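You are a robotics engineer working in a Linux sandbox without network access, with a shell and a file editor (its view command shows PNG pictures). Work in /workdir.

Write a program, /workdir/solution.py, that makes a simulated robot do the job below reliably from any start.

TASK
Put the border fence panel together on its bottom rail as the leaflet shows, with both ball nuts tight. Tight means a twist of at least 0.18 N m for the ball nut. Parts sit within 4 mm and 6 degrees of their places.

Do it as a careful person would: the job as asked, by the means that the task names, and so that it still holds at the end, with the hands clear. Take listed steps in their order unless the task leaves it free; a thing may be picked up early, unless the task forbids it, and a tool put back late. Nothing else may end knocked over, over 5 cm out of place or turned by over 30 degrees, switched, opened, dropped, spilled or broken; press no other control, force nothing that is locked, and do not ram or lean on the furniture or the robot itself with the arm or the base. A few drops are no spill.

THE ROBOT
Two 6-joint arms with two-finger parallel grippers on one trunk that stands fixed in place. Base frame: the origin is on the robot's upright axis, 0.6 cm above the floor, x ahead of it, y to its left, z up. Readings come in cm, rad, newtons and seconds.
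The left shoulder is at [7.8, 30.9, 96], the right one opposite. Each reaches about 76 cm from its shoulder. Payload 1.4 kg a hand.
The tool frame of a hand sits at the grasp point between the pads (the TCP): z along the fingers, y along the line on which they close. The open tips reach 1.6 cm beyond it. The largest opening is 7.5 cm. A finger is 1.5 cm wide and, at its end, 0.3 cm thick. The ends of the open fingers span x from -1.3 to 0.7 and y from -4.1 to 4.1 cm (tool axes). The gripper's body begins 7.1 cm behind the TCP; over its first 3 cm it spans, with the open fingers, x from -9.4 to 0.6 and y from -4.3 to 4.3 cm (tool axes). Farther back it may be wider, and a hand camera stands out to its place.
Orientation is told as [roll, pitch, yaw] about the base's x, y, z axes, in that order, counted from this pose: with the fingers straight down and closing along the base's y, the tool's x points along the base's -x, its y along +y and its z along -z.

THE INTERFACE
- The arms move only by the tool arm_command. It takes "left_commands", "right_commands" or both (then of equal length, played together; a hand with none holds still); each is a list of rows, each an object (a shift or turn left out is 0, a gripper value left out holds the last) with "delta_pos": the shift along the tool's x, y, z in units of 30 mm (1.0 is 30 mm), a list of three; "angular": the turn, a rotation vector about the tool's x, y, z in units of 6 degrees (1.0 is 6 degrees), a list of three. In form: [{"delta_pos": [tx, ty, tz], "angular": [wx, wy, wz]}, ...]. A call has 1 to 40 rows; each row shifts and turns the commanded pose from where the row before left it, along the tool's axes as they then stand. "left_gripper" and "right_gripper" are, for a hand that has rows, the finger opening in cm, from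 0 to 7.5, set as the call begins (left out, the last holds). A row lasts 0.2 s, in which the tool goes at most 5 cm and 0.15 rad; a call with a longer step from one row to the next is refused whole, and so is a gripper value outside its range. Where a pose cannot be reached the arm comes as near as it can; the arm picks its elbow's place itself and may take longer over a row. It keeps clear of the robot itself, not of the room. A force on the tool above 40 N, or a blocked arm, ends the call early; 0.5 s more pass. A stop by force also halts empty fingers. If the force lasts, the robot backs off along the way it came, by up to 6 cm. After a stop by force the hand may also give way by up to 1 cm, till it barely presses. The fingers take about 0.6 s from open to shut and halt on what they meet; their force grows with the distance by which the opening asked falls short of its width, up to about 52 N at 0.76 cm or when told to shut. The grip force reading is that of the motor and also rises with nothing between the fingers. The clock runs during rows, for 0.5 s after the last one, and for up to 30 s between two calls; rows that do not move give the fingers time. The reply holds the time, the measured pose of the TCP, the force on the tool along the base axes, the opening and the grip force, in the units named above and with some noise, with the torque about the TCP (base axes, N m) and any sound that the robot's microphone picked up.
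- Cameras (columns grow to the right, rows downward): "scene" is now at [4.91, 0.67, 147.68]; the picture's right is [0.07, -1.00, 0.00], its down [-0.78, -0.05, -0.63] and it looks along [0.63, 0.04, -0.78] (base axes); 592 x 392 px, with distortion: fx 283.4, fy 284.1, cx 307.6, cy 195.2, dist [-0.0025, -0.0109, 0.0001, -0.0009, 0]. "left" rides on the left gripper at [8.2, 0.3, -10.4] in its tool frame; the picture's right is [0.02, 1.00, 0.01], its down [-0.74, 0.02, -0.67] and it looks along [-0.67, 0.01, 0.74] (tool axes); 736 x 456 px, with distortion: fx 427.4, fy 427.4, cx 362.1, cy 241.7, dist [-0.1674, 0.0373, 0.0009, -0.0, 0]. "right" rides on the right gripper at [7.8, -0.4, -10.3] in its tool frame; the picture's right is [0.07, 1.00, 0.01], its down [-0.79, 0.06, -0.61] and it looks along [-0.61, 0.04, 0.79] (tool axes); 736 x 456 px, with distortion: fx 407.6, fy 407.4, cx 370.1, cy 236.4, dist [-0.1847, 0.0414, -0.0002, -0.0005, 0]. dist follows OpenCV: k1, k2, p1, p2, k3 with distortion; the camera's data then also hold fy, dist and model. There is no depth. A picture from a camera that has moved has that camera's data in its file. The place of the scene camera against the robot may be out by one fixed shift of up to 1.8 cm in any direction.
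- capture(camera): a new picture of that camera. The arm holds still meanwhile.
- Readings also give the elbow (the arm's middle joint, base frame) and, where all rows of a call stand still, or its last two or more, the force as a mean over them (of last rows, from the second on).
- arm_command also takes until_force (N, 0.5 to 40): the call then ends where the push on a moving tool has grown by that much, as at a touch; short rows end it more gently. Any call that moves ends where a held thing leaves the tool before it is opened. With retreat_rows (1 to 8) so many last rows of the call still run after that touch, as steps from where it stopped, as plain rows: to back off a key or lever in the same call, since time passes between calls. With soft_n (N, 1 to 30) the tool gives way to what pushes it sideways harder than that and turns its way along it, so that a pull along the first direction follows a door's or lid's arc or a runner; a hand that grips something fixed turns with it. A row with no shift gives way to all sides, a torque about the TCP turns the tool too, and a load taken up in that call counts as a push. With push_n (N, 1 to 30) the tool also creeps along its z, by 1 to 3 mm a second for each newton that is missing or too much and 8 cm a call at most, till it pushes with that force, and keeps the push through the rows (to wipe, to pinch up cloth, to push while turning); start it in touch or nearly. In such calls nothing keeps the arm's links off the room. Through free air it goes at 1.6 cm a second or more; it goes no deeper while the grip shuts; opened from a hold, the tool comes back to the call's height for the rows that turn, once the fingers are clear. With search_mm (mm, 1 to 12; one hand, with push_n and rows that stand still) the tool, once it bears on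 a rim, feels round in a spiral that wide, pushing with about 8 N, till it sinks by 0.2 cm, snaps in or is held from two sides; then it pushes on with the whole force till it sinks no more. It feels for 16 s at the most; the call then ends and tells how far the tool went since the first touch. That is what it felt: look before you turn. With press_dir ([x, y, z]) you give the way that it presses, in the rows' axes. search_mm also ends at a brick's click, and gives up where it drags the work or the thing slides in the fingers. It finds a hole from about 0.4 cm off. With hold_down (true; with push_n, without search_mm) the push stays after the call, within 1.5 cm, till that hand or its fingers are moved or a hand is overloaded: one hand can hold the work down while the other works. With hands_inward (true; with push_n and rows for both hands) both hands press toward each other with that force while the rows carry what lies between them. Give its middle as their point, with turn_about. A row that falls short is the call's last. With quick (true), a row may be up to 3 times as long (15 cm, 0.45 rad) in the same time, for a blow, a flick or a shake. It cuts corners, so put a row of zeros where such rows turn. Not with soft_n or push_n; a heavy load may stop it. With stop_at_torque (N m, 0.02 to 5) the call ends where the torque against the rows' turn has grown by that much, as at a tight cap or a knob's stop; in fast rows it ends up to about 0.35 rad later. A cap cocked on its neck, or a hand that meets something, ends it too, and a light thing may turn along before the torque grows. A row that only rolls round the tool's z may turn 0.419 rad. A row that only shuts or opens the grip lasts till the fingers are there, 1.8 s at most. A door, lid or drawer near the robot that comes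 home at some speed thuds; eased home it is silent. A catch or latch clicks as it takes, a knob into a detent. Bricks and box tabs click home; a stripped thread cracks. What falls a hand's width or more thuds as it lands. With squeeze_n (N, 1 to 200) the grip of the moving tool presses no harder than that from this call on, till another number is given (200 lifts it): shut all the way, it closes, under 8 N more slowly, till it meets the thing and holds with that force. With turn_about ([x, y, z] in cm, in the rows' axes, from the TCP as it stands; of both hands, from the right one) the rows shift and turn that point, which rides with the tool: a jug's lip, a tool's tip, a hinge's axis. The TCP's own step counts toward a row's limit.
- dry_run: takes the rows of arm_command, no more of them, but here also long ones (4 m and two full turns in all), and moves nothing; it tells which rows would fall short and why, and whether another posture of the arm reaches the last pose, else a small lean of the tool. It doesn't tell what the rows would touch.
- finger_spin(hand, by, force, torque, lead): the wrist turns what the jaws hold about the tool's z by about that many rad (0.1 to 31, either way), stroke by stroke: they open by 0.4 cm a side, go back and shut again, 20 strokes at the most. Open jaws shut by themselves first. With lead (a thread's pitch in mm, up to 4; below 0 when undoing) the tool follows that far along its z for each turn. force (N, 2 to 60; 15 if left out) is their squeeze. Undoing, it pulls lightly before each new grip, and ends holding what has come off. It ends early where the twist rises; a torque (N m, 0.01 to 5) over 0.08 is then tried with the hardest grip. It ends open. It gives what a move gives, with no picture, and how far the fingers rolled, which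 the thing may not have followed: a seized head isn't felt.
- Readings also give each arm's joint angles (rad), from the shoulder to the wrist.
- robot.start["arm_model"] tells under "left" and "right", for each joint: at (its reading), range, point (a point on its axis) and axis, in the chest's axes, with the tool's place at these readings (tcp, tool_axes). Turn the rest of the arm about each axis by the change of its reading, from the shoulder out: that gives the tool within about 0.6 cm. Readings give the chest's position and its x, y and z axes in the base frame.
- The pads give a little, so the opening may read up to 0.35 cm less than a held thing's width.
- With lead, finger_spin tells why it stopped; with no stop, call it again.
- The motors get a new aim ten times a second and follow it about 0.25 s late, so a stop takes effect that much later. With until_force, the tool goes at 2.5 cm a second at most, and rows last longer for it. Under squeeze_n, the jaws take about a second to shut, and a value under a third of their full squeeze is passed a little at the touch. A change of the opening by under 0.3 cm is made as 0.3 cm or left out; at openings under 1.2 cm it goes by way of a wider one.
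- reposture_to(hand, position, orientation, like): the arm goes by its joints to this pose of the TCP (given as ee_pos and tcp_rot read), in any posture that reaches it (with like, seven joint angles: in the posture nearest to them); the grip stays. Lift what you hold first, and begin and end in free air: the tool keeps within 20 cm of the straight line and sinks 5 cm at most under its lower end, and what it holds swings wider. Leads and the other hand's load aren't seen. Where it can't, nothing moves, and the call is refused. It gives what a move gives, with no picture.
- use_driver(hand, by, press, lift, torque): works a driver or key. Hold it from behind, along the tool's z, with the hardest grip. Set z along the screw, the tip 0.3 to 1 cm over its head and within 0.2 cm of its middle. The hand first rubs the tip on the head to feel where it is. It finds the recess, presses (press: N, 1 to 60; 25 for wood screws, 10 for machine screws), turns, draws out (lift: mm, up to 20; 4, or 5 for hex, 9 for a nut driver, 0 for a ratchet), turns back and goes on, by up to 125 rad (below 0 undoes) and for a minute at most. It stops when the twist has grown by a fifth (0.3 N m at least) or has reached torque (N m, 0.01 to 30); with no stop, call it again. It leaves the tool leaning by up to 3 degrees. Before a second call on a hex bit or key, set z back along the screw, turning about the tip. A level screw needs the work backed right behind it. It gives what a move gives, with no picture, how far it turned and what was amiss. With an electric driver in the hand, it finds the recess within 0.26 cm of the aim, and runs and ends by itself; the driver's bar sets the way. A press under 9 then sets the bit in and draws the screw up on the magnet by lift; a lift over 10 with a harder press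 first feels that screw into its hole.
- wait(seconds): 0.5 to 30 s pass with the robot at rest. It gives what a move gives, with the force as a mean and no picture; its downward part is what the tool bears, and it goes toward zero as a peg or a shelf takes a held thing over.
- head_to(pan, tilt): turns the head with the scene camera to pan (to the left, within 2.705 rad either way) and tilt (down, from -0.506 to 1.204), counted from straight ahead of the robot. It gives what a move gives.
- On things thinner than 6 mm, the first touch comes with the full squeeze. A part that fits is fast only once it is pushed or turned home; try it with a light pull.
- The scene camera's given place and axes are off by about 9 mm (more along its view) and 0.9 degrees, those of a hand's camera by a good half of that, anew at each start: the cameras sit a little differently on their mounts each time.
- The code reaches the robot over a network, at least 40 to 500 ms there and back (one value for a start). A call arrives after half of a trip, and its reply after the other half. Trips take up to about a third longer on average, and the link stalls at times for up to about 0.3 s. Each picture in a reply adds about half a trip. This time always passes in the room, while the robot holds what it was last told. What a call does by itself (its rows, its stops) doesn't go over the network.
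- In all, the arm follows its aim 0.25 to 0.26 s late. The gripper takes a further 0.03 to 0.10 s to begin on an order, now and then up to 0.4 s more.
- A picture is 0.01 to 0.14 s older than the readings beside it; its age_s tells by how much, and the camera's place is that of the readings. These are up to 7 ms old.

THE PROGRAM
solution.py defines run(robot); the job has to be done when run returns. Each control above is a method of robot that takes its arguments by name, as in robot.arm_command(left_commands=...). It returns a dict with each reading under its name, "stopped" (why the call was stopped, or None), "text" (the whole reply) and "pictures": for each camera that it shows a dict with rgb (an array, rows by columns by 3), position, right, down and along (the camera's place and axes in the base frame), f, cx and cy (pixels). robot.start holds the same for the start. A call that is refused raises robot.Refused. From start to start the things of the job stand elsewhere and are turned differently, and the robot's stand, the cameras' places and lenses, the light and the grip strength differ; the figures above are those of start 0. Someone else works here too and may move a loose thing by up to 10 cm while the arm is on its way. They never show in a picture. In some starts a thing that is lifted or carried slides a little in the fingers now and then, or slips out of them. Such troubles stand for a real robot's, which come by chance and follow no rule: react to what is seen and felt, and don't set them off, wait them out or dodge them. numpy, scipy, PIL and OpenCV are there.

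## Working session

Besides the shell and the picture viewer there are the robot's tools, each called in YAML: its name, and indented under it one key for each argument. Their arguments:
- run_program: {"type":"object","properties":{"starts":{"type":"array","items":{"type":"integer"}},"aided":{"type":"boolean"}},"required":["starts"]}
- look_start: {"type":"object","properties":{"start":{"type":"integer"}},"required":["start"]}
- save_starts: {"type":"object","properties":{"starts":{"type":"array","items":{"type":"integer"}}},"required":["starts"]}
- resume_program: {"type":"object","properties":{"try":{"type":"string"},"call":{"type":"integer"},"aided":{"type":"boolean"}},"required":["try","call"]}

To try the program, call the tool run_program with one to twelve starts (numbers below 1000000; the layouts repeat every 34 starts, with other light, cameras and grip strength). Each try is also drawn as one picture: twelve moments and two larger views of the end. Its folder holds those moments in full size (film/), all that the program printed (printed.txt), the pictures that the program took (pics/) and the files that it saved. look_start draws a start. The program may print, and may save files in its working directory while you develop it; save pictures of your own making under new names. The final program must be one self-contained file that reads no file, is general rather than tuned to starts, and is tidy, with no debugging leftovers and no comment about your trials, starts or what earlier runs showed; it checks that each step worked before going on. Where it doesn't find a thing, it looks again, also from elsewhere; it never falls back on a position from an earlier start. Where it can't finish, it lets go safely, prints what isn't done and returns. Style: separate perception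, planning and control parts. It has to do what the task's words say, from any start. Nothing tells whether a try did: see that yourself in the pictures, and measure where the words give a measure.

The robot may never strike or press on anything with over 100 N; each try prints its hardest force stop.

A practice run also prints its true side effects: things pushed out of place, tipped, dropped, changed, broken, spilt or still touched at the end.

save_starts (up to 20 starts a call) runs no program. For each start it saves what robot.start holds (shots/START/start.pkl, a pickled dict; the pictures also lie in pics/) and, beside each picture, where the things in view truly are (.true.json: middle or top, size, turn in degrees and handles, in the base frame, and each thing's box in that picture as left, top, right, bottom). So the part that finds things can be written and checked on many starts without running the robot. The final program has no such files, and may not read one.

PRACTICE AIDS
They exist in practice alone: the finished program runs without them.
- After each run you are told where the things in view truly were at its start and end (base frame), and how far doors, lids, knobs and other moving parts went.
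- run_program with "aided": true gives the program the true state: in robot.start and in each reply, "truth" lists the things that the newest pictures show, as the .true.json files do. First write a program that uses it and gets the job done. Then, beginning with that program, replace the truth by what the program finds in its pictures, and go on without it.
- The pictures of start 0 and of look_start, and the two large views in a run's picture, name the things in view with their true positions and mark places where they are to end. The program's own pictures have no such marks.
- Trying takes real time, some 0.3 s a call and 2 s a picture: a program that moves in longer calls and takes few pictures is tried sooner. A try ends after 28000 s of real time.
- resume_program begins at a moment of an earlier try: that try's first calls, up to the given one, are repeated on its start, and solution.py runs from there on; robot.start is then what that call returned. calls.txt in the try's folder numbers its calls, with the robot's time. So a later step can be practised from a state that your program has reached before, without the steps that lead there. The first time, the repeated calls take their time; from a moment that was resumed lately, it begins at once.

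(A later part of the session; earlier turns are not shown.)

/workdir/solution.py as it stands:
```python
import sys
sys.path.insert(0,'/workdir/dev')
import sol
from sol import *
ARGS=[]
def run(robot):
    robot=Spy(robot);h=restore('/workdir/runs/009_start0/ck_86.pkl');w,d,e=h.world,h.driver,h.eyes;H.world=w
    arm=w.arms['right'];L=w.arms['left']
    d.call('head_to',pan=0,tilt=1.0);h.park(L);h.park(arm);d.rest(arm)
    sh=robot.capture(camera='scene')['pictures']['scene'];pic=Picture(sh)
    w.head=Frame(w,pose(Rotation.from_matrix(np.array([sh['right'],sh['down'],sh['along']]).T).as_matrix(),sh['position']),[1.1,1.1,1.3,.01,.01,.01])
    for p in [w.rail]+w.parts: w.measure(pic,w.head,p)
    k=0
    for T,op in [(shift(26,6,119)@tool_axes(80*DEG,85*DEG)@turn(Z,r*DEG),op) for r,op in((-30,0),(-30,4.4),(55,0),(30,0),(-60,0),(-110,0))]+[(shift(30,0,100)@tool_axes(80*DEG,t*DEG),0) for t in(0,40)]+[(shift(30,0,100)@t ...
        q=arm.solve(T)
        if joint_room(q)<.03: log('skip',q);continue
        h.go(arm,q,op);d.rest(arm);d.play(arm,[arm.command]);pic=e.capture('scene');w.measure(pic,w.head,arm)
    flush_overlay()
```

```bash
cd /workdir/dev; cat src/50_plan.py src/55_views.py
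```

```text
# =============================================================================
# Planning: room to move, and paths through it
# =============================================================================

JOINT_LEVERS = np.array([55, 50, 40, 25, 22, 12])
TRAVEL_MARGIN = 2.4
ROBOT_BOXES = [((-20, -42, 70), (14, 42, 90)), ((-12, -12, 90), (7, 12, 155))]


def cargo_spheres(kind, size, in_tool):
    """Rows of x, y, z and radius that cover a part which has this pose in the tool."""
    spheres = []
    for low, high in kind.shape.boxes * size:
        half = (high - low) / 2
        radius = 0.95 * norm(np.sort(half)[:2])
        reach = np.eye(3)[half.argmax()] * max(half.max() - 0.7 * radius, 0)
        for share in np.linspace(-1, 1, int(1.5 * norm(reach) / radius) + 2):
            spheres.append((*apply(in_tool, (low + high) / 2 + share * reach), radius))
    return np.array(spheres)


class Room:
    """What one arm has to keep clear of. Each box has a factor on the margin that it needs."""

    def __init__(self, world, arm, without=(), partner=True):
        self.arm = arm
        boxes = [(np.eye(4), (-50, -150, 0), (200, 150, world.bench), 0.35)]
        boxes += [(np.eye(4), low, high, 1.5) for low, high in ROBOT_BOXES]
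        boxes += [(*box, 0.5) for box in world.clutter]
        for part in world.parts:
            if part not in without and part.parent is not arm:
                for low, high in part.kind.shape.boxes * world.size:
                    is_support = part.kind is BOTTOM_RAIL or (part.kind in (RACK, BOARD) and low[2] == 0)
                    boxes.append((part.pose, low, high, 0.35 if is_support else 1.0))
        frames, lows, highs, cares = (np.array(column, np.float32) for column in zip(*boxes))
        to_local = inverse(frames @ shift(*(lows + highs).T / 2)).astype(np.float32)
        self.to_local, self.halves, self.cares = to_local[:, :3], (highs - lows)[..., None] / 2, cares[:, None]
        self.balls = np.array([(6, 30 * side, 94, 6.0) for side in SIDES.values()])
        if partner:
            other = world.other(arm)
            self.add_arm(other, other.joints, other.opening)

    def add_arm(self, arm, joints, opening):
        self.balls = np.r_[self.balls, np.column_stack(arm.spheres(joints, opening))]

    def box_distances(self, points):
        """Rows: boxes. Columns: points."""
        local = self.to_local @ np.vstack([points.T, np.ones(len(points))]).astype(np.float32)
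        outside = np.maximum(np.abs(local, out=local) - self.halves, 0, out=local)
        return np.sqrt(np.einsum("bin,bin->bn", outside, outside))

    def ease(self, joints, opening, cargo=None, travelling=False):
        """For each row of joint angles, the clearance as a share of the margin that is wanted."""
        if len(joints) > 60:
            return np.concatenate([self.ease(some, opening, cargo, travelling) for some in np.array_split(joints, 2)])
        centres, radii = self.arm.spheres(joints, opening, cargo)
        points, first = centres.reshape(-1, 3), len(LINK_SPHERES)
        sizes = np.tile(radii, len(joints))
        cares = np.maximum(self.cares, 0.8) if travelling else self.cares
        gaps = np.minimum(((self.box_distances(points) - sizes) / cares).min(axis=0),
                          (cdist(points, self.balls[:, :3]) - self.balls[:, 3]).min(axis=1) / 2 - sizes / 2)
        gaps = gaps.reshape(len(joints), -1)
        own = (norm(centres[:, first:, None] - centres[:, None, :4]) - radii[:4]).min(axis=2) - radii[first:]
        gaps[:, first:] = np.minimum(gaps[:, first:], own)
        if travelling:
            return gaps[:, 2:].min(axis=1) / TRAVEL_MARGIN
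        wanted = np.minimum(0.4 + 0.08 * norm(centres[0] - self.arm.links(joints[0])[6, :3, 3]) - 0.04 * opening, 2.0)
        return (gaps / wanted)[:, 2:].min(axis=1)


class PathFinder:
    """Bidirectional random trees in joint space. Long parts are carried nearly level."""

    def __init__(self, world, arm, goal, demand=1.0):
        self.arm, self.room, self.demand = arm, Room(world, arm), demand
        self.ends = np.array([arm.joints, goal])
        self.cargo = self.upright = None
        if arm.load:
            in_tool = arm.load.local
            self.cargo = cargo_spheres(arm.load.kind, world.size, in_tool)
            if arm.load.kind in (*BARS, TOP_RAIL):
                self.upright = in_tool[:3, 2]
                self.most_lean = self.leans(self.ends).max() + 0.4
        self.end_ease = self.room.ease(self.ends, arm.opening, self.cargo, True)
        self.least_room = min(0.03, joint_room(self.ends).min() - 0.001)

    def leans(self, joints):
        return np.arccos(np.clip(self.arm.links(joints)[:, 6, 2, :3] @ self.upright, -1, 1))

    def allows(self, joints):
        good = joint_room(joints) >= self.least_room
        if self.upright is not None:
            good &= self.leans(joints) < self.most_lean
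        if good.any():
            from_ends = norm((joints[good, None] - self.ends) * JOINT_LEVERS)
            needed = np.minimum(1, (self.end_ease - 0.1 + 0.05 * from_ends).min(axis=1))
            ease = self.room.ease(joints[good], self.arm.opening, self.cargo, True)
            good[good] = ease >= np.minimum(needed, needed * self.demand)
        return good

    def advance(self, start, goal):
        """The farthest allowed point on the straight way, and whether that is the goal."""
        way = np.linspace(start, goal, int(norm((goal - start) * JOINT_LEVERS) / 1.5) + 3)
        for first in range(1, len(way), 15):
            good = self.allows(way[first:first + 15])
            if not good.all():
                return way[max(first + good.argmin() - 2, 0)], False
        return goal, True

    def shorten(self, path):
        for _ in range(2):
            rest = [point for a, b in zip(path, path[1:]) for point in np.linspace(a, b, 4)[1:]]
            path = path[:1]
            while rest:
                index = next((k for k in range(len(rest) - 1, 0, -1) if self.advance(path[-1], rest[k])[1]), 0)
                path, rest = path + [rest[index]], rest[index + 1:]
            path.reverse()
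        return path

    def find(self):
        """Joint angles from the present ones to the goal, or None."""
        start, goal = self.ends
        if self.advance(start, goal)[1]:
            return [start, goal]
        random = np.random.default_rng(0)
        samples = start + random.uniform(-0.2, 1.2, (1500, 1)).clip(0, 1) * (goal - start)
        samples += random.normal(0, 1, samples.shape) * random.uniform(3, 22, (len(samples), 1)) / JOINT_LEVERS
        trees = [[[start]], [[goal]]]
        batches = (batch[self.allows(batch)] for batch in np.split(samples, 30))
        for count, sample in enumerate(itertools.islice(itertools.chain.from_iterable(batches), 200)):
            for tree in trees[::-1 if count % 2 else 1]:
                branch = min(tree, key=lambda each: norm((each[-1] - sample) * JOINT_LEVERS))
                sample, joined = self.advance(branch[-1], sample)
                tree.append(branch + [sample])
            if joined:
                return self.shorten(trees[0][-1] + trees[1][-1][-2::-1])
        return None


def plan_path(world, arm, goal):
    return PathFinder(world, arm, goal).find() or PathFinder(world, arm, goal, 0.5).find()


# =============================================================================
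# Planning: grasps, and moves from one place to another
# =============================================================================

TILTS = np.arange(-50, 101, 6) * DEG
FINGERTIP = 1.62

# Where a part may be gripped: x and z on the part, and the drawback of that spot.
GRIP_SPOTS = {
    SHOE: [(0, 0.6, 0)],
    PLAIN: [(0, 18.2, 0.2), (0, 16.5, 0.1), (0, 14.0, 0), (0, 10.5, 0)],
    TWISTED: [(0, 20.2, 0.2), (0, 18.5, 0.1), (0, 16.8, 0)],
    POST: [(0, 14.8, 0.1), (0, 13.0, 0), (0, 10.5, 0)],
    TOP_RAIL: [(x, 0.4, (x / 5) ** 2) for x in (0, -2, 2, -4, 4, -6, 6)],
    NUT: [(0, BALL_HEIGHT, 0)],
    FINIAL: [(0, 1.2, 0)],
}


@dataclass
class Station:
    """A pose of a part, and how far the part moves straight up or down there."""
    pose: np.ndarray
    rise: float


@dataclass
class Move:
    """One pick and place. The hold is the tool's pose in the part's axes."""
    part: Part
    arm: Arm
    hold: np.ndarray
    target: Station
    cost: float


def grip_opening(world, kind):
    return kind.width * world.size + 1.6


def possible_holds(world, kind, place):
    """Tool poses in the axes of a part that has this pose, and their drawbacks."""
    if kind is NUT:
        across = [turn(Z, yaw)[:3, 1] for yaw in np.arange(0, 360, 15) * DEG]
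    else:
        across = [sign * place[:3, axis] for axis in ((Y,) if kind is TOP_RAIL else (X, Y)) for sign in (1, -1)]
    holds, drawbacks = [], []
    for closing, (x, z, drawback) in itertools.product(across, GRIP_SPOTS[kind]):
        if abs(closing[2]) < 0.6:
            spot = apply(place, np.array([x, 0, z]) * world.size)
            height = spot[2] - (place[2, 3] if kind is SHOE else world.support(spot))
            depth = np.clip(FINGERTIP + 0.25 - height, 0.4, 1.3)
            lift = np.maximum((FINGERTIP - depth) * np.cos(TILTS) + 0.45 * np.abs(np.sin(TILTS)) + 0.2 - height, 0)
            front = unit(np.cross(UP, closing))
            upright = pose(np.c_[front, closing, np.cross(front, closing)], spot)
            holds.append(inverse(place) @ shift(z=lift) @ upright @ turn(Y, -TILTS) @ shift(z=-depth))
            drawbacks.append(drawback + 0.1 * (TILTS - 0.5) ** 2)
    holds, drawbacks = np.concatenate(holds), np.concatenate(drawbacks)
    if kind is NUT:
        askew = np.abs(holds[:, 2, 1])
        return holds[askew < 0.6], (drawbacks + 3 * askew)[askew < 0.6]
    return holds, drawbacks


def standoff(kind, tools):
    """The poses from which the open hand comes to these grasps, and to which it withdraws."""
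    if kind in BARS:
        return tools @ shift(z=-4.5)
    return shift(z=2.5 if kind is FINIAL else 1.5) @ tools @ shift(z=-3.0)


class MovePlanner:
    """Chooses the arm, the grasp and, where one move will not do, a stopover for a part."""

    def __init__(self, world, part):
        self.world, self.part, self.kind = world, part, part.kind
        self.rooms = {arm: Room(world, arm, [part], partner=False) for arm in world.arms.values()}

    def costs(self, arm, tools, rises, rough):
        """How awkward it is to work at these tool poses; rough leaves out the obstacles."""
        away = standoff(self.kind, tools)
        above = shift(z=rises) @ tools
        joints = arm.solve(np.stack([tools, away, above, (tools + away) / 2, (tools + above) / 2], axis=1))
        room = joint_room(joints).min(axis=1)
        costs = np.where(room > 0.015, 2 * np.maximum(1 - room / 0.2, 0) ** 2, np.inf)
        costs += np.nan_to_num(0.5 * joints[:, 0, 4] ** 4)
        for key in range(0 if rough else joints.shape[1]):
            alive = np.isfinite(costs)
            if alive.any():
                ease = self.rooms[arm].ease(joints[alive, key], grip_opening(self.world, self.kind))
                costs[alive] += np.where(ease > 0.3, 3 * np.maximum(1 - ease / 1.3, 0) ** 2, np.inf)
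        return costs

    def best_move(self, source, targets, rough=False):
        holds, drawbacks = possible_holds(self.world, self.kind, source.pose)
        places, rises = np.array([each.pose for each in targets]), [each.rise for each in targets]
        moves = []
        for arm in self.rooms:
            first = drawbacks + self.costs(arm, source.pose @ holds, source.rise, rough)
            usable = np.flatnonzero(np.isfinite(first))
            if len(usable):
                tools = (places[:, None] @ holds[usable]).reshape(-1, 4, 4)
                total = self.costs(arm, tools, np.repeat(rises, len(usable)), rough).reshape(len(targets), -1)
                total += first[usable]
                target, hold = np.unravel_index(total.argmin(), total.shape)
                moves.append(Move(self.part, arm, holds[usable[hold]], targets[target], total[target, hold]))
        return min((move for move in moves if np.isfinite(move.cost)), key=lambda move: move.cost, default=None)


# =============================================================================
# Planning: where to look from
# =============================================================================

@dataclass
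class Mate:
    """A point on a carried part, and the point on another part that it has to meet."""
    part: Part
    point: tuple
    base: Part
    base_point: tuple

    @property
    def here(self):
        return self.part.point(*self.point)

    @property
    def there(self):
        return self.base.point(*self.base_point)

    @property
    def doubt(self):
        """How ill known the sideways gap between the two points is."""
        covariance = self.part.world.doubt(self.part, self.base, self.here)
        return np.sqrt(np.linalg.eigvalsh(covariance[:2, :2])[-1])


def view_points(world, arm, target, distances, count=40, bearing=None):
    """Free joint angles, the handiest first, at which the arm's camera looks at a point."""
    random, tries = np.random.default_rng(), 2500
    tools = tool_axes(random.uniform(-2.6, 2.6, tries), random.uniform(-0.5, 1.1, tries))
    tools = tools @ turn(Z, random.normal(0, 0.15, tries))
    rays = unit(np.c_[random.uniform(-0.45, 0.45, tries), random.uniform(-0.33, -0.12, tries), np.ones(tries)])
    in_tool = apply(arm.camera.local, rays * random.uniform(*distances, (tries, 1)))
    tools[:, :3, 3] = target - np.einsum("nij,nj->ni", tools[:, :3, :3], in_tool)
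    joints = arm.solve(tools)
    usable = (joint_room(joints) > 0.08) & (np.abs(joints[:, 4]) < 1.15)
    joints, eyes = joints[usable], (tools[usable] @ arm.camera.local)[:, :3, 3]
    usable = ~world.screen(shift(*target), None, [arm, *world.parts]).hides(eyes - target)
    if bearing is not None:
        usable &= bearing(unit(eyes - target))
    joints = joints[usable][:5 * count]
    if len(joints):
        joints = joints[Room(world, arm).ease(joints, FULL_OPENING, travelling=True) > 1.1][:count]
    return joints[np.argsort(norm((joints - arm.joints) * JOINT_LEVERS))]


def sight(world, arm, joints, part, about):
    """Information that a picture would give on a part's twist, in world axes about a point."""
    eye = arm.links(joints)[6] @ arm.camera.local
    seen = inverse(eye) @ part.pose
    information = OutlineFitter(arm.lens, part.kind.shape, seen, world.size, np.eye(7),
                                world.screen(eye, arm, [part])).promise()
    information = np.linalg.solve(np.eye(6) + information @ fit_floor(seen, part.kind.shape)[:6, :6], information)
    carry = adjoint(inverse(part.pose) @ shift(*about))
    return carry.T @ information @ carry


def plan_view_of_mate(world, arm, mate):
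    """The joint angles from which a picture tells most about a mate's gap, or None."""
    rows = adjoint(shift(*-mate.here) @ mate.part.pose) @ world.relative_rows(mate.part, mate.base)
    known = np.linalg.inv(rows @ world.covariance @ rows.T + np.diag(np.square([0.05] * 3 + [0.001] * 3)))
    steady = np.diag(1 / np.square([0.2] * 3 + [0.004] * 3))

    def drawback(joints):
        of_part, of_base = (sight(world, arm, joints, each, mate.here) for each in (mate.part, mate.base))
        gained = of_part - of_part @ np.linalg.solve(of_part + of_base + steady, of_part)
        doubt = np.sqrt(np.trace(np.linalg.inv(known + gained)[:2, :2]))
        return doubt * (1 + 0.002 * norm((joints - arm.joints) * JOINT_LEVERS))

    return min(view_points(world, arm, (mate.here + mate.there) / 2, (15, 32)), key=drawback, default=None)


def plan_view_of_part(world, arm, part, distances, bearing=None):
    """Joint angles from which the arm's camera sees a part well, or None."""

    def merit(joints):
        seen = np.trace(sight(world, arm, joints, part, part.centre)[:3, :3])
        return np.sqrt(seen) / (1 + 0.004 * norm((joints - arm.joints) * JOINT_LEVERS))

    views = [(merit(joints), joints) for joints in view_points(world, arm, part.centre, distances, 20, bearing)]
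    return max((view for view in views if view[0] > 0), key=lambda view: view[0], default=(0, None))[1]
```

```bash
cd /workdir/dev; cat src/60_driver.py src/65_eyes.py src/70_skills.py
```

```text
# =============================================================================
# Control: moving the arms
# =============================================================================

ROW_SHIFT, ROW_TURN, MOST_ROWS = 3.0, 6 * DEG, 40
FRICTION = np.array([0.005, 0.0045, 0.003, 0.005, 0.0075, 0.007])
FRICTION_UNDER_LOAD = np.array([0, 0.001, 0.0014, 0.003, 0.003, 0])
SMALLEST_STEP = np.array([0.0025, 0.004, 0.005, 0.006, 0.007, 0.006])
STEP_NOISE = np.array([0.0012, 0.002, 0.0025, 0.0025, 0.0022, 0.0022])
COMPLIANCE = 1 / np.array([80, 80, 80, 15, 10, 10])
JOINT_SETS = np.array(list(itertools.product((0, 1), repeat=6)))[1:]


class Setback(Exception):
    """A step did not work out; it may be tried again."""


class Trail:
    """Learns how far each joint rests behind its command: by friction, by a load and by an offset."""

    def __init__(self, arm):
        self.arm = arm
        self.gains = np.tile([1.0, 1.0, 0.0], (6, 1))
        self.covariance = np.tile(np.diag(np.square([0.4, 0.8, 0.003])), (6, 1, 1))
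        self.ways = np.zeros(6)

    def terms(self, joints, ways):
        borne, load = np.zeros(6), self.arm.load
        if load:
            links = link_frames(joints)
            centre = apply(links[6] @ load.local, load.kind.shape.centre)
            borne = joint_twists(links, shift(*centre))[2] * 0.0981 * load.kind.mass
        friction = FRICTION + FRICTION_UNDER_LOAD * np.abs(gravity_torques(joints) - borne)
        return np.c_[ways * friction, borne * COMPLIANCE, np.ones(6)]

    def lead(self, joints, ways):
        return (self.terms(joints, ways) * self.gains).sum(axis=1)

    def learn(self, moved):
        terms = self.terms(self.arm.joints, self.ways) * moved[:, None]
        cross = np.einsum("jab,jb->ja", self.covariance, terms)
        variance = (cross * terms).sum(axis=1) + 0.003 ** 2
        miss = self.arm.command - self.arm.joints - (terms * self.gains).sum(axis=1)
        self.gains += cross * (np.clip(miss, -3 * np.sqrt(variance), 3 * np.sqrt(variance)) / variance)[:, None]
        self.gains[:, 0] = self.gains[:, 0].clip(0.3, 3.0)
        self.covariance -= cross[:, :, None] * cross[:, None] / variance[:, None, None]
        self.covariance += np.diag(np.square([0.03, 0.02, 0.0002]))

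    def forget_offset(self):
        self.gains[:, 2] = self.covariance[:, 2] = self.covariance[:, :, 2] = 0
        self.covariance[:, 2, 2] = 0.01 ** 2


class Driver:
    """Turns wished poses into rows for the robot, and keeps the arms' readings fresh."""

    def __init__(self, robot, world):
        self.robot, self.world = robot, world
        self.trails = {arm: Trail(arm) for arm in world.arms.values()}
        self.is_still = True

    def call(self, name, **arguments):
        try:
            reply = getattr(self.robot, name)(**arguments)
        except self.robot.Refused as refusal:
            raise Setback(f"{name} was refused: {refusal}") from refusal
        for arm in self.world.arms.values():
            arm.read(reply)
        return reply

    def play(self, arm, commands, opening=None, **options):
        """Plays joint commands, one to a row. Tells whether all of them were carried out."""
        for first in range(0, len(commands), MOST_ROWS):
            some = commands[first:first + MOST_ROWS]
            tools = forward(np.vstack([arm.command, some]))
            steps = [to_twist(step) for step in inverse(tools[:-1]) @ tools[1:]]
            options[f"{arm.name}_commands"] = [
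                {"delta_pos": (step[:3] / ROW_SHIFT).tolist(), "angular": (step[3:] / ROW_TURN).tolist()}
                for step in steps]
            if opening is not None:
                options[f"{arm.name}_gripper"] = float(np.clip(opening, 0, FULL_OPENING))
            reply = self.call("arm_command", **options)
            self.is_still, arm.command = np.abs(some[-1] - arm.command).max() < 0.06, np.array(some[-1])
            if reply["stopped"] or "out of reach" in reply["text"]:
                arm.command = arm.joints
                self.trails[arm].forget_offset()
                return False
        return True

    def follow(self, arm, way, opening=None, free=True, **options):
        """Leads the joints along a way, with commands that run ahead by what they trail."""
        trail, at, commands = self.trails[arm], arm.joints, []
        turned_at = at
        for joints in way:
            moves = np.abs(joints - at) > 0.3 * SMALLEST_STEP
            ways = np.where(moves, np.sign(joints - at), trail.ways)
            turned_at = np.where(ways != trail.ways, at, turned_at)
            trail.ways, at = ways, np.where(moves, joints, at)
            commands.append(joints + trail.lead(joints, ways))
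        done = self.play(arm, commands, opening, **options)
        if done and free:
            trail.learn((arm.joints - turned_at) * trail.ways > 0.003)
        return done

    def travel(self, arm, goal, opening=None):
        """Goes to the joint angles by a free path."""
        path = plan_path(self.world, arm, goal) if np.isfinite(goal).all() else None
        if path is None:
            raise Setback(f"the {arm.name} arm finds no way")
        way = []
        for start, stop in zip(path, path[1:]):
            for count in itertools.count(2):
                steps = np.minimum(np.minimum(np.arange(count) + 1, np.arange(count)[::-1] + 0.4) / 2.5, 1)
                leg = start + np.r_[0, np.cumsum(steps)][:, None] / steps.sum() * (stop - start)
                rows = inverse(forward(leg[:-1])) @ forward(leg[1:])
                if norm(rows[:, :3, 3]).max() < 3.2 and Rotation.from_matrix(rows[:, :3, :3]).magnitude().max() < 0.13:
                    break
            way += list(leg[1:])
        if not self.follow(arm, way, opening):
            raise Setback(f"the {arm.name} arm was stopped on its way")

    def glide(self, arm, tool, step=0.7, **options):
        """Goes straight to a tool pose."""
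        twist = to_twist(inverse(arm.pose) @ tool)
        count = int(max(norm(twist[:3]) / step, norm(twist[3:]) / 0.06)) + 2
        way = arm.solve(np.array([between(arm.pose, tool, share) for share in np.linspace(0, 1, count + 1)]))
        if joint_room(way).min() < -0.02:
            raise Setback(f"the {arm.name} arm cannot reach that far")
        way += (arm.joints - way[0]) * np.linspace(1, 0, count + 1)[:, None]
        return self.follow(arm, way[1:], **options)

    def settle(self, arm, tool, point, tolerances, tries=8, free=True):
        """Nudges the joints till the tool has the pose, judged in world axes at a point riding on it.

        A joint that sticks moves only by jumps, so each nudge uses the set of
        joints that is likely to leave the least error.
        """
        trail, riding = self.trails[arm], apply(inverse(arm.pose), point)
        boost = np.zeros(6)
        for attempt in range(tries + 1):
            now = arm.pose
            miss = np.r_[apply(tool, riding) - apply(now, riding), to_twist(tool @ inverse(now))[3:]] / tolerances
            if norm(miss) < 1 + 0.07 * attempt or attempt == tries:
                return norm(miss)
            twists = joint_twists(arm.links(arm.joints), shift(*apply(now, riding))) / np.array(tolerances)[:, None]
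            chosen = twists * JOINT_SETS[:, None]
            steps = np.linalg.pinv(chosen) @ miss * JOINT_SETS
            steps = np.sign(steps) * np.clip(np.abs(steps), SMALLEST_STEP, 0.03)
            step = steps[np.argmin(norm(miss - steps @ twists.T) ** 2 + ((chosen * STEP_NOISE) ** 2).sum(axis=(1, 2)))]
            boost *= np.sign(step) == trail.ways
            trail.ways, before = np.where(step != 0, np.sign(step), trail.ways), arm.joints
            resting = np.clip(arm.command - before, trail.lead(before, -0.8), trail.lead(before, 0.8))
            command = before + np.where(step != 0, step + trail.lead(before, trail.ways) + boost * trail.ways, resting)
            self.play(arm, [(arm.command + command) / 2, command] if norm(step) > 0.02 else [command])
            moved = (arm.joints - before) * np.sign(step) > 0.0015
            boost = np.where(moved, 0, boost + 0.4 * SMALLEST_STEP)
            if free:
                trail.learn(moved)

    def rest(self, arm):
        """After a long move the joints creep on for a moment."""
        if not self.is_still:
            self.play(arm, [arm.command])

    def grip(self, arm, opening):
        """Sets the fingers and waits till they are at rest."""
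        self.play(arm, [arm.command], opening)
        for _ in range(3):
            before = arm.opening
            if opening and abs(before - opening) < 0.3:
                break
            self.play(arm, [arm.command])
            if abs(arm.opening - before) < 0.03:
                break


class Eyes:
    """Takes pictures and brings what they show into the world."""

    def __init__(self, robot, world, driver):
        self.robot, self.world, self.driver = robot, world, driver

    def capture(self, name):
        return Picture(self.robot.capture(camera=name)["pictures"][name])

    def look(self, arm, *wanted):
        """Measures the wanted things, and the near ones, with a hand's camera. Tells which were seen."""
        self.driver.rest(arm)
        world, picture = self.world, self.capture(arm.name)
        eye = arm.camera.pose[:3, 3]
        near = [part for part in world.parts if norm(part.centre - eye) < 42 and part.kind not in (BOARD, LEAFLET, RACK)]
        order = dict.fromkeys([world.rail, *wanted, *near])
        return {thing: world.measure(picture, arm.camera, thing, 0.5 if thing in wanted else 0.7) for thing in order}


# =============================================================================
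# Control: skills
# =============================================================================

PARKED = np.array([0.9, -0.45, 0.15, 1.1, 0, 0])
ROUGH = (0.25, 0.25, 0.3, 0.03, 0.03, 0.03)
GRASPING = (0.13, 0.13, 0.13, 0.02, 0.02, 0.03)
MATING = (0.07, 0.07, 0.25, 0.015, 0.015, 0.025)
SLIP = (0.12, 0.01, 0.12, 0.004, 0.03, 0.004)
NUDGE = (0.15, 0.15, 0.003, 0.0003, 0.0003, 0.01)


class Hands:
    """What the two arms can do with a part."""

    def __init__(self, world, driver, eyes):
        self.world, self.driver, self.eyes = world, driver, eyes

    def park(self, arm):
        goal = PARKED * (SIDES[arm.name], 1, 1, 1, 1, 1)
        if np.abs(goal - arm.joints).max() > 0.05:
            self.driver.travel(arm, goal)

    def go(self, arm, joints, opening=None):
        """Travels to the joint angles, sending the other arm away if that is in the way."""
        other = self.world.other(arm)
        if np.isfinite(joints).all():
            (centres, radii), (others, sizes) = arm.spheres(joints, arm.opening), other.spheres(other.joints, other.opening)
            if (cdist(centres, others) - radii[:, None] - sizes).min() < 9:
                self.park(other)
        try:
            self.driver.travel(arm, joints, opening)
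        except Setback:
            self.park(other)
            self.driver.travel(arm, joints, opening)

    def check_grip(self, arm):
        part = arm.load
        if not -0.5 < arm.opening - part.kind.width * self.world.size < 0.4:
            raise Setback(f"the {part.kind.name} is not in the fingers")

    def pick(self, move, rise):
        arm, part, driver = move.arm, move.part, self.driver
        self.go(arm, arm.solve(standoff(part.kind, part.pose @ move.hold)), grip_opening(self.world, part.kind))
        if not self.eyes.look(arm, part)[part]:
            raise Setback(f"the {part.kind.name} is not where it was")
        grasp = part.pose @ move.hold
        driver.settle(arm, standoff(part.kind, grasp), arm.pose[:3, 3], ROUGH, 3)
        driver.glide(arm, grasp)
        driver.settle(arm, grasp, apply(arm.pose, (0, 0, 1)), GRASPING, 4)
        driver.grip(arm, 0)
        self.world.seize(arm, part)
        self.check_grip(arm)
        driver.glide(arm, shift(z=rise) @ arm.pose)
        self.check_grip(arm)

    def aim(self, mates, axes, height):
        """The tool pose that holds the carried part, with these axes, so high above where it mates."""
        part = mates[0].part
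        place = pose(axes[:3, :3])
        points, targets = np.array([mate.point for mate in mates]), np.array([mate.there for mate in mates])
        if len(mates) > 1:
            run = targets[-1] - targets[0]
            place = turn(Z, wrap(np.arctan2(run[1], run[0]) - heading(place), np.pi)) @ place
        place[:3, 3] = targets.mean(axis=0) + height * UP - apply(place, points.mean(axis=0) * self.world.size)
        return place @ inverse(part.local)

    def confirm(self, arm, mates, limit):
        """Looks at the mates, with the other hand too if need be, till their gaps are well known."""
        things = dict.fromkeys([mate.base for mate in mates] + [arm.load])
        helper, used = self.world.other(arm), [arm]
        self.eyes.look(arm, *things)
        for _ in range(1 + len(mates)):
            worst = max(mates, key=lambda mate: mate.doubt)
            joints = plan_view_of_mate(self.world, helper, worst) if worst.doubt > limit else None
            if joints is None:
                break
            self.driver.travel(helper, joints, FULL_OPENING)
            self.eyes.look(helper, *things)
            used = [helper]
        return used[0], things

    def let_go(self, arm, spread):
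        part = arm.load
        part.ride_on(self.world.rail if part.seat else None)
        self.driver.grip(arm, grip_opening(self.world, part.kind))
        part.loosen(spread)
        self.world.rail.loosen(NUDGE)
        self.driver.glide(arm, standoff(part.kind, arm.pose), 1.0)
```

```bash
cd /workdir/dev; cat build.py hooks.py lay.py e1.py
```

```text
import glob,sys,os
src=''.join(open(f).read() for f in sorted(glob.glob('/workdir/dev/src/*.py')))
open('/workdir/dev/sol.py','w').write(src+"\nexec(open('/workdir/dev/hooks.py').read())\n")
if len(sys.argv)>1:
    if sys.argv[1]=='final': open('/workdir/solution.py','w').write(src)
    else: open('/workdir/solution.py','w').write("import sys\nsys.path.insert(0,'/workdir/dev')\nimport sol\nfrom sol import *\nARGS=%r\n"%sys.argv[2:]+open('/workdir/dev/'+sys.argv[1]).read())
# dev hooks: logging, overlays, checkpoints. Exec'd inside the solution's namespace.
import pickle,time,os,copy
np.set_printoptions(precision=2,suppress=True,linewidth=200)
exec(open('/workdir/dev/draw.py').read());exec(open('/workdir/dev/lay.py').read())
class H: calls=0;t=0;n=0;truth=[];labels={};world=None;shot=None;verbose=False;t0=time.time();pic=None;cam=None;reply=None
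def log(*a): print('[%d %.0f]'%(H.calls,H.t),*a,flush=True)
ALLK={k.name:k for k in list(globals().values()) if isinstance(k,Kind)}
class Pk(pickle.Pickler):
    def persistent_id(s,o):
        if isinstance(o,Kind): return o.name
        if isinstance(o,Spy): return '@robot'
        if isinstance(o,Picture): return ('@pic',o.meta)
class Upk(pickle.Unpickler):
    def persistent_load(s,i):
        if isinstance(i,tuple): m=dict(i[1]);m['rgb']=np.zeros(m['shape'],np.uint8);return Picture(m)
        return getattr(H,'robot',None) if i=='@robot' else ALLK[i]
def dump(o,f):
    with open(f,'wb') as h: Pk(h).dump(o)
def undump(f): return Upk(open(f,'rb')).load()
_pi=Picture.__init__
def _pinit(s,shot): _pi(s,shot);s.meta={k:v for k,v in shot.items() if k!='rgb'};s.meta['shape']=shot['rgb'].shape
Picture.__init__=_pinit
def flush_overlay():
    if H.pic is not None and H.world is not None:
        im=overlay(H.world,H.pic,H.cam,labels=H.labels,zoom=1 if H.pic.rgb.shape[1]>700 else 2)
        cv2.imwrite('p%03d_%d%s.jpg'%(H.n-1,H.calls,H.name[0]),im,[1,92])
        log('pic',H.n-1,H.name,' '.join('%s%s:%s'%('' if v[0] else '!',k.kind.name.replace('picket ','').replace('bud ','').replace('ball ','').replace('end ','')[:2] if hasattr(k,'kind') else 'hand',v[1]) for k,v in H.labels.items()))
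    H.pic=None;H.labels={}
class Spy:
    def __init__(s,r): s.r=r;s.start=r.start;s.Refused=r.Refused;H.robot=s;H.truth=r.start.get('truth') or []
    def __getattr__(s,name):
        def f(**kw):
            flush_overlay();H.calls+=1
            try: r=getattr(s.r,name)(**kw)
            except s.Refused as e: log('REFUSED',e);raise
            H.t=r.get('time',H.t);H.reply=r
            if r.get('truth'): H.truth=r['truth']
            if name=='capture':
                sh=r['pictures'][kw['camera']];H.name=kw['camera'];os.makedirs('raw',exist_ok=True)
                dump(dict(meta={k:v for k,v in sh.items() if k!='rgb'},png=cv2.imencode('.jpg',sh['rgb'],[1,97,cv2.IMWRITE_JPEG_SAMPLING_FACTOR,cv2.IMWRITE_JPEG_SAMPLING_FACTOR_444])[1],world=H.world,truth=H.truth,cam=kw['camera']),'raw/%03d.pkl'%H.n);H.n+=1
            else:
                extra=[l for l in r['text'].split('head pan')[-1].split('\n')[1:] if l.strip() and not l.startswith('truth')]
                if r.get('stopped') or extra: log('!!',name,r.get('stopped'),' | '.join(extra)[:400])
            return r
        return f
_m=World.match
def _match(s,picture,camera,thing,*a,**k):
    f=_m(s,picture,camera,thing,*a,**k);H.pic,H.cam,H.world=picture,camera,s
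    if f: H.labels[thing]=(False,'%.2f/%.0f'%(f.support,f.surprise));f.thing=thing
    return f
World.match=_match
_a=World.accept
def _accept(s,f): _a(s,f);H.labels[f.thing]=(True,'%.2f/%.0f'%(f.support,f.surprise))
World.accept=_accept
_s=Driver.settle
def _settle(s,arm,tool,point,tol,*a,**k):
    c=H.calls;rid=apply(inverse(arm.pose),point);e0=apply(tool,rid)-point;r=_s(s,arm,tool,point,tol,*a,**k)
    log('   settle',H.calls-c,'%.2f'%r,e0,'->',apply(tool,rid)-apply(arm.pose,rid),'F',arm.force);return r
Driver.settle=_settle
def true_of(part):
    c=[t for t in H.truth if t['name']==part.kind.name]
    return min(c,key=lambda t:norm(np.array(t['centre'])-part.centre),default=None)
def rel_truth(part):
    t,r=true_of(part),true_of(part.world.rail)
    if not t or not r: return 'no truth'
    yaw=wrap(r['yaw']*DEG+QUARTER,np.pi)-QUARTER;R=shift(*r['centre'][:2],r['foot_top_z'][0])@turn(Z,yaw);k=r['size'][0]/32
    return 'true %s yaw %.0f tilt %s | believed %s yaw %.1f lean %.1f'%(apply(inverse(R),t['centre'])/k,wrap(t['yaw']*DEG-yaw,QUARTER)/DEG,t['tilt'],apply(inverse(part.world.rail.pose),part.centre)/part.world.size,wrap(heading(part.pose)-heading(part.world.rail.pose),QUARTER)/DEG,lean(part.pose)/DEG)
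def checkpoint(obj,tag):
    flush_overlay();dump((obj,H.calls,H.n),'ck_%d.pkl'%H.calls);log('CHECKPOINT',tag,'real %.0fs'%(time.time()-H.t0))
def restore(f):
    obj,H.calls,H.n=undump(f);return obj
# world from saved truth, for offline planning tests
import pickle,json,glob
KINDS={k.name:k for k in(BOTTOM_RAIL,SHOE,PLAIN,TWISTED,POST,TOP_RAIL,NUT,FINIAL)}
def saved_truth(st):
    seen={}
    for f in glob.glob(f'/workdir/shots/{st}/pics/*.true.json'):
        for t in json.load(open(f))['things']: seen[(t['name'],tuple(t['centre']))]=t
    return list(seen.values())
def fill_from_truth(w,tr,spread=(.3,.3,.05,.004,.004,.05)):
    r=[t for t in tr if t['name']=='bottom rail'][0];w.kit.value=r['size'][0]/32
    for t in tr:
        yaw=t['yaw']*DEG
        if t is r: yaw=wrap(yaw+QUARTER,np.pi)-QUARTER
        k=KINDS[t['name']]
        p=Part(w,k,shift(*t['centre'])@turn(Z,yaw)@shift(*-k.shape.centre*w.size),spread)
        if t is r: w.rail=p
        if t['tilt'] or k in BARS: p.loosen([0,0,0,.01+t['tilt']*DEG,.01+t['tilt']*DEG,0])
    pk=w.of_kind(PLAIN,TWISTED);po=w.of_kind(POST);best=None
    for p in po:
      for x in RACK_POSTS:
        for yaw in np.arange(-135,-45,.5)*DEG:
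            T=shift(*p.pose[:2,3],w.bench)@turn(Z,yaw)@shift(-x*w.size)
            H=apply(T,np.array([(a,0,0) for a in RACK_POSTS]+[(a,RACK_DEPTH,0) for a in RACK_PICKETS])*w.size)
            c=sum(min(norm(H[:,:2]-b.pose[:2,3]).min(),1)**2 for b in pk+po)
            if best is None or c<best[0]:best=c,T
    Part(w,RACK,best[1],spread)
    Part(w,LEAFLET,w.rail.pose@shift(0,22,0),spread)
def world_of(st):
    s=pickle.load(open(f'/workdir/shots/{st}/start.pkl','rb'));w=World()
    for h in SIDES: w.arms[h]=Arm(w,h,s,s['pictures'][h])
    fill_from_truth(w,saved_truth(st));return w
def run(robot):
    robot=Spy(robot);s=robot.start;w=World();H.world=w
    for h in SIDES: w.arms[h]=Arm(w,h,s,s['pictures'][h])
    fill_from_truth(w,saved_truth(0))
    w.rail.reset(w.rail.pose,[.03,.03,.03,.0005,.0005,.01])
    d=Driver(robot,w);e=Eyes(robot,w,d);h=Hands(w,d,e)
    for arm in w.arms.values():
        log(e.look(arm,arm)[arm])
        for k,(lo,hi) in enumerate(((28,36),(20,30),(18,28),(18,28))):
            prev=unit(arm.camera.pose[:3,3]-w.rail.centre)
            q=plan_view_of_part(w,arm,w.rail,(lo,hi),(lambda u:(u@prev<.8)&(u[:,2]>.5)) if k else (lambda u:u[:,2]>.7))
            log('view',q);h.go(arm,q);e.look(arm,w.rail,arm)
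        log(arm.errors*1e3,w.size,d.trails[arm].gains.T)
    checkpoint(h,'calibrated')
    for x in PICKET_PLACES[::-1][:3]:
        tg=[Station(w.on_rail(x,RAIL_TOP)@turn(Z,a),3) for a in np.arange(4)*QUARTER]
        m=min(filter(None,[MovePlanner(w,p).best_move(Station(p.pose,3),tg) for p in w.of_kind(SHOE) if not p.seat]),key=lambda m:m.cost)
        arm,part=m.arm,m.part;log('move',arm.name,part.centre,m.cost)
        h.pick(m,3);log('gap',arm.opening,H.reply[arm.name+'_grasp_force'])
        mates=[Mate(part,(0,0,0),w.rail,(x,0,RAIL_TOP))]
        h.go(arm,arm.solve(h.aim(mates,m.target.pose,3)));part.loosen(SLIP,arm.pose)
        d.glide(arm,h.aim(mates,m.target.pose,1.))
        h.confirm(arm,mates,.08);log('doubt',mates[0].doubt,rel_truth(part))
        d.glide(arm,h.aim(mates,m.target.pose,.3))
        d.settle(arm,h.aim(mates,m.target.pose,.15),mates[0].here,(.07,.07,.12,.03,.03,.025))
        part.seat=x;h.let_go(arm,[.1,.1,.2,.02,.02,.03]);e.look(arm,part);log(x,rel_truth(part))
        checkpoint(h,'shoe')
```

View /workdir/start0/pics/000_scene.png

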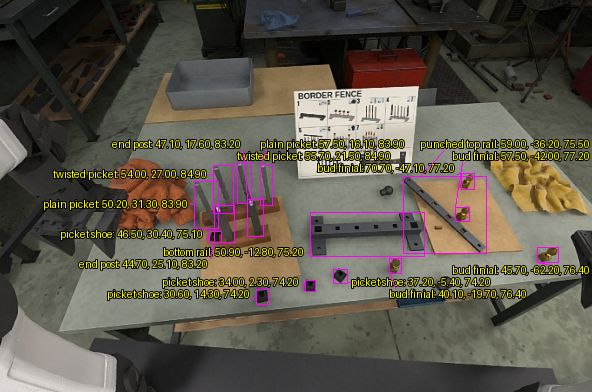

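```bash
cd /workdir/dev; cat draw.py sheet.py crop.py rawlib.py e3.py; ls ../runs/012_start0 ../runs/012_start0/* | head -60; ls ../shots
```

```text
# dev drawing helpers (exec'd or imported with the solution's names)
def overlay(world,picture,camera,things=None,zoom=1,gamma=.75,labels={}):
    im=(255*(picture.rgb[:,:,::-1]/255)**gamma).astype(np.uint8)
    im=cv2.resize(im,None,fx=zoom,fy=zoom,interpolation=cv2.INTER_CUBIC)
    eye=camera.pose
    if things is None: things=world.parts+list(world.arms.values())
    for th in things:
        if isinstance(th,Arm): shape,size=hand_shape(th.opening),1
        elif hasattr(th,'kind'): shape,size=th.kind.shape,world.size
        else: shape,size=th.shape,1
        f=OutlineFitter(picture,shape,inverse(eye)@th.pose,size,np.eye(7),world.screen(eye,camera.parent,[th]))
        pts,_=f.outline(np.zeros(7))
        px=(picture.project(apply(f.frame,pts*size))+.5)*zoom-.5
        lab=labels.get(th)
        col=(255,255,0) if lab is None else ((0,255,0) if lab[0] else (0,0,255))
        for u,v in px: im[int(round(v)),int(round(u))]=col
        if lab and len(px): cv2.putText(im,lab[1],(int(px[:,0].max())+3,int(px[:,1].mean())),0,.35,col,1)
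    return im
import sys,cv2,numpy as np,glob
# sheet.py dir cols width idx...
d=sys.argv[1];cols=int(sys.argv[2]);w=int(sys.argv[3]);idx=[]
for a in sys.argv[4:]:
    if '-' in a: x,y=a.split('-');idx+=range(int(x),int(y)+1)
    else: idx.append(int(a))
ims=[]
for i in idx:
    f=glob.glob(f'{d}/p{i:03d}*.*')
    if not f: continue
    im=cv2.resize(cv2.imread(f[0]),(w,int(w*456/736)),interpolation=cv2.INTER_AREA if w<736 else cv2.INTER_CUBIC);cv2.putText(im,f[0].split('/')[-1][1:-4],(3,14),0,.5,(0,255,255),1);ims.append(im)
while len(ims)%cols: ims.append(ims[0]*0)
cv2.imwrite('/workdir/tmp/a.png',np.vstack([np.hstack(ims[i:i+cols]) for i in range(0,len(ims),cols)]))
import sys,cv2,numpy as np,glob
# crop.py dir cols size gamma idx:x:y:half ...
d=sys.argv[1];cols=int(sys.argv[2]);w=int(sys.argv[3]);g=float(sys.argv[4]);ims=[]
for a in sys.argv[5:]:
    i,x,y,r=map(int,a.split(':'))
    im=cv2.imread(glob.glob(f'{d}/p{i:03d}*.*')[0])
    s=w/2/r
    im=cv2.warpAffine(im,np.float32([[s,0,w/2-s*x],[0,s,w/2-s*y]]),(w,w),flags=cv2.INTER_CUBIC)
    im=(255*(im/255.)**g).astype(np.uint8);cv2.putText(im,a,(3,14),0,.5,(0,255,255),1);ims.append(im)
while len(ims)%cols: ims.append(ims[0]*0)
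cv2.imwrite('/workdir/tmp/a.png',np.vstack([np.hstack(ims[i:i+cols]) for i in range(0,len(ims),cols)]))
import sol,glob
from sol import *
def raw(run,i):
    d=undump(glob.glob(f'/workdir/runs/{run}*')[0]+'/raw/%03d.pkl'%i);m=dict(d['meta']);m['rgb']=cv2.imdecode(d['png'],1)
    w=d['world'];return w,Picture(m),(w.head if d['cam']=='scene' else w.arms[d['cam']].camera),d
def residual(f,change):
    p,n=f.outline(change);px,_=f.flow(change,p);dist,tr=f.picture.find_edges(px,n,3)
    return (tr*np.log1p((dist/.5)**2)).sum(),tr.sum()
def tune(cases,build,x,step=.06,rounds=4):
    def cost(x):
        sh=build(*x);a=b=0
        for pic,seen,size,cov,scr in cases:
            f=OutlineFitter(pic,sh,seen,size,cov,scr);r=f.refine(np.zeros(7))
            if r: u,v=residual(f,r.change);a+=u;b+=v
        return a/b
    x=np.array(x,float);c=cost(x);print(c)
    for _ in range(rounds):
        for i in range(len(x)):
            for s in(step,-step):
                while 1:
                    y=x.copy();y[i]+=s;k=cost(y)
                    if k>=c:break
                    x,c=y,k
        print(np.round(x,3).tolist(),c,flush=True);step/=1.7
def cases_for(run,idx,kind,far=30,spread=(.1,.1,.1,.004,.004,.02,.001)):
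    out=[]
    for i in idx:
        w,pic,cam,d=raw(run,i);w.measure(pic,cam,w.rail)
        for p in w.of_kind(kind):
            if norm(p.centre-cam.pose[:3,3])<far and w.measure(pic,cam,p,.3):
                out.append((pic,inverse(cam.pose)@p.pose,w.size,np.diag(np.square(spread)),w.screen(cam.pose,cam.parent,[p])))
    return out
def run(robot):
    robot=Spy(robot);h=restore('/workdir/runs/009_start0/ck_86.pkl');w,d,e=h.world,h.driver,h.eyes;H.world=w
    arm=w.arms['right'];L=w.arms['left']
    d.call('head_to',pan=0,tilt=1.0);h.park(L);h.park(arm);d.rest(arm)
    sh=robot.capture(camera='scene')['pictures']['scene'];pic=Picture(sh)
    w.head=Frame(w,pose(Rotation.from_matrix(np.array([sh['right'],sh['down'],sh['along']]).T).as_matrix(),sh['position']),[1.1,1.1,1.3,.01,.01,.01])
    for p in [w.rail]+w.parts: w.measure(pic,w.head,p)
    k=0
    for T,op in [(shift(26,6,119)@tool_axes(80*DEG,85*DEG)@turn(Z,r*DEG),op) for r,op in((-30,0),(-30,4.4),(55,0),(30,0),(-60,0),(-110,0))]+[(shift(30,0,100)@tool_axes(80*DEG,t*DEG),0) for t in(0,40)]+[(shift(30,0,100)@tool_axes(0,0),0)]:
        q=arm.solve(T)
        if joint_room(q)<.03: log('skip',q);continue
        h.go(arm,q,op);d.rest(arm);d.play(arm,[arm.command]);pic=e.capture('scene');w.measure(pic,w.head,arm)
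    flush_overlay()
../runs/012_start0/calls.txt
../runs/012_start0/film.png
../runs/012_start0/p019_90s.jpg
../runs/012_start0/p020_94s.jpg
../runs/012_start0/p021_97s.jpg
../runs/012_start0/p022_101s.jpg
../runs/012_start0/p023_105s.jpg
../runs/012_start0/p024_109s.jpg
../runs/012_start0/p025_113s.jpg
../runs/012_start0/p026_117s.jpg
../runs/012_start0/printed.txt
../runs/012_start0/solution.py

../runs/012_start0:
calls.txt
film
film.png
p019_90s.jpg
p020_94s.jpg
p021_97s.jpg
p022_101s.jpg
p023_105s.jpg
p024_109s.jpg
p025_113s.jpg
p026_117s.jpg
pics
printed.txt
raw
solution.py

../runs/012_start0/film:
00_118s.png
01_125s.png
02_126s.png
03_133s.png
04_134s.png
05_136s.png
06_141s.png
07_144s.png
08_149s.png
09_153s.png
10_159s.png
11_159s.png

../runs/012_start0/pics:
106_right.json
106_right.png
111_scene.json
111_scene.png
116_scene.json
116_scene.png
119_scene.json
119_scene.png
123_scene.json
123_scene.png
127_scene.json
127_scene.png
131_scene.json
131_scene.png
135_scene.json
0
1
10
11
12
13
14
15
16
17
18
19
2
20
21
3
34
35
4
5
6
68
7
8
9
```

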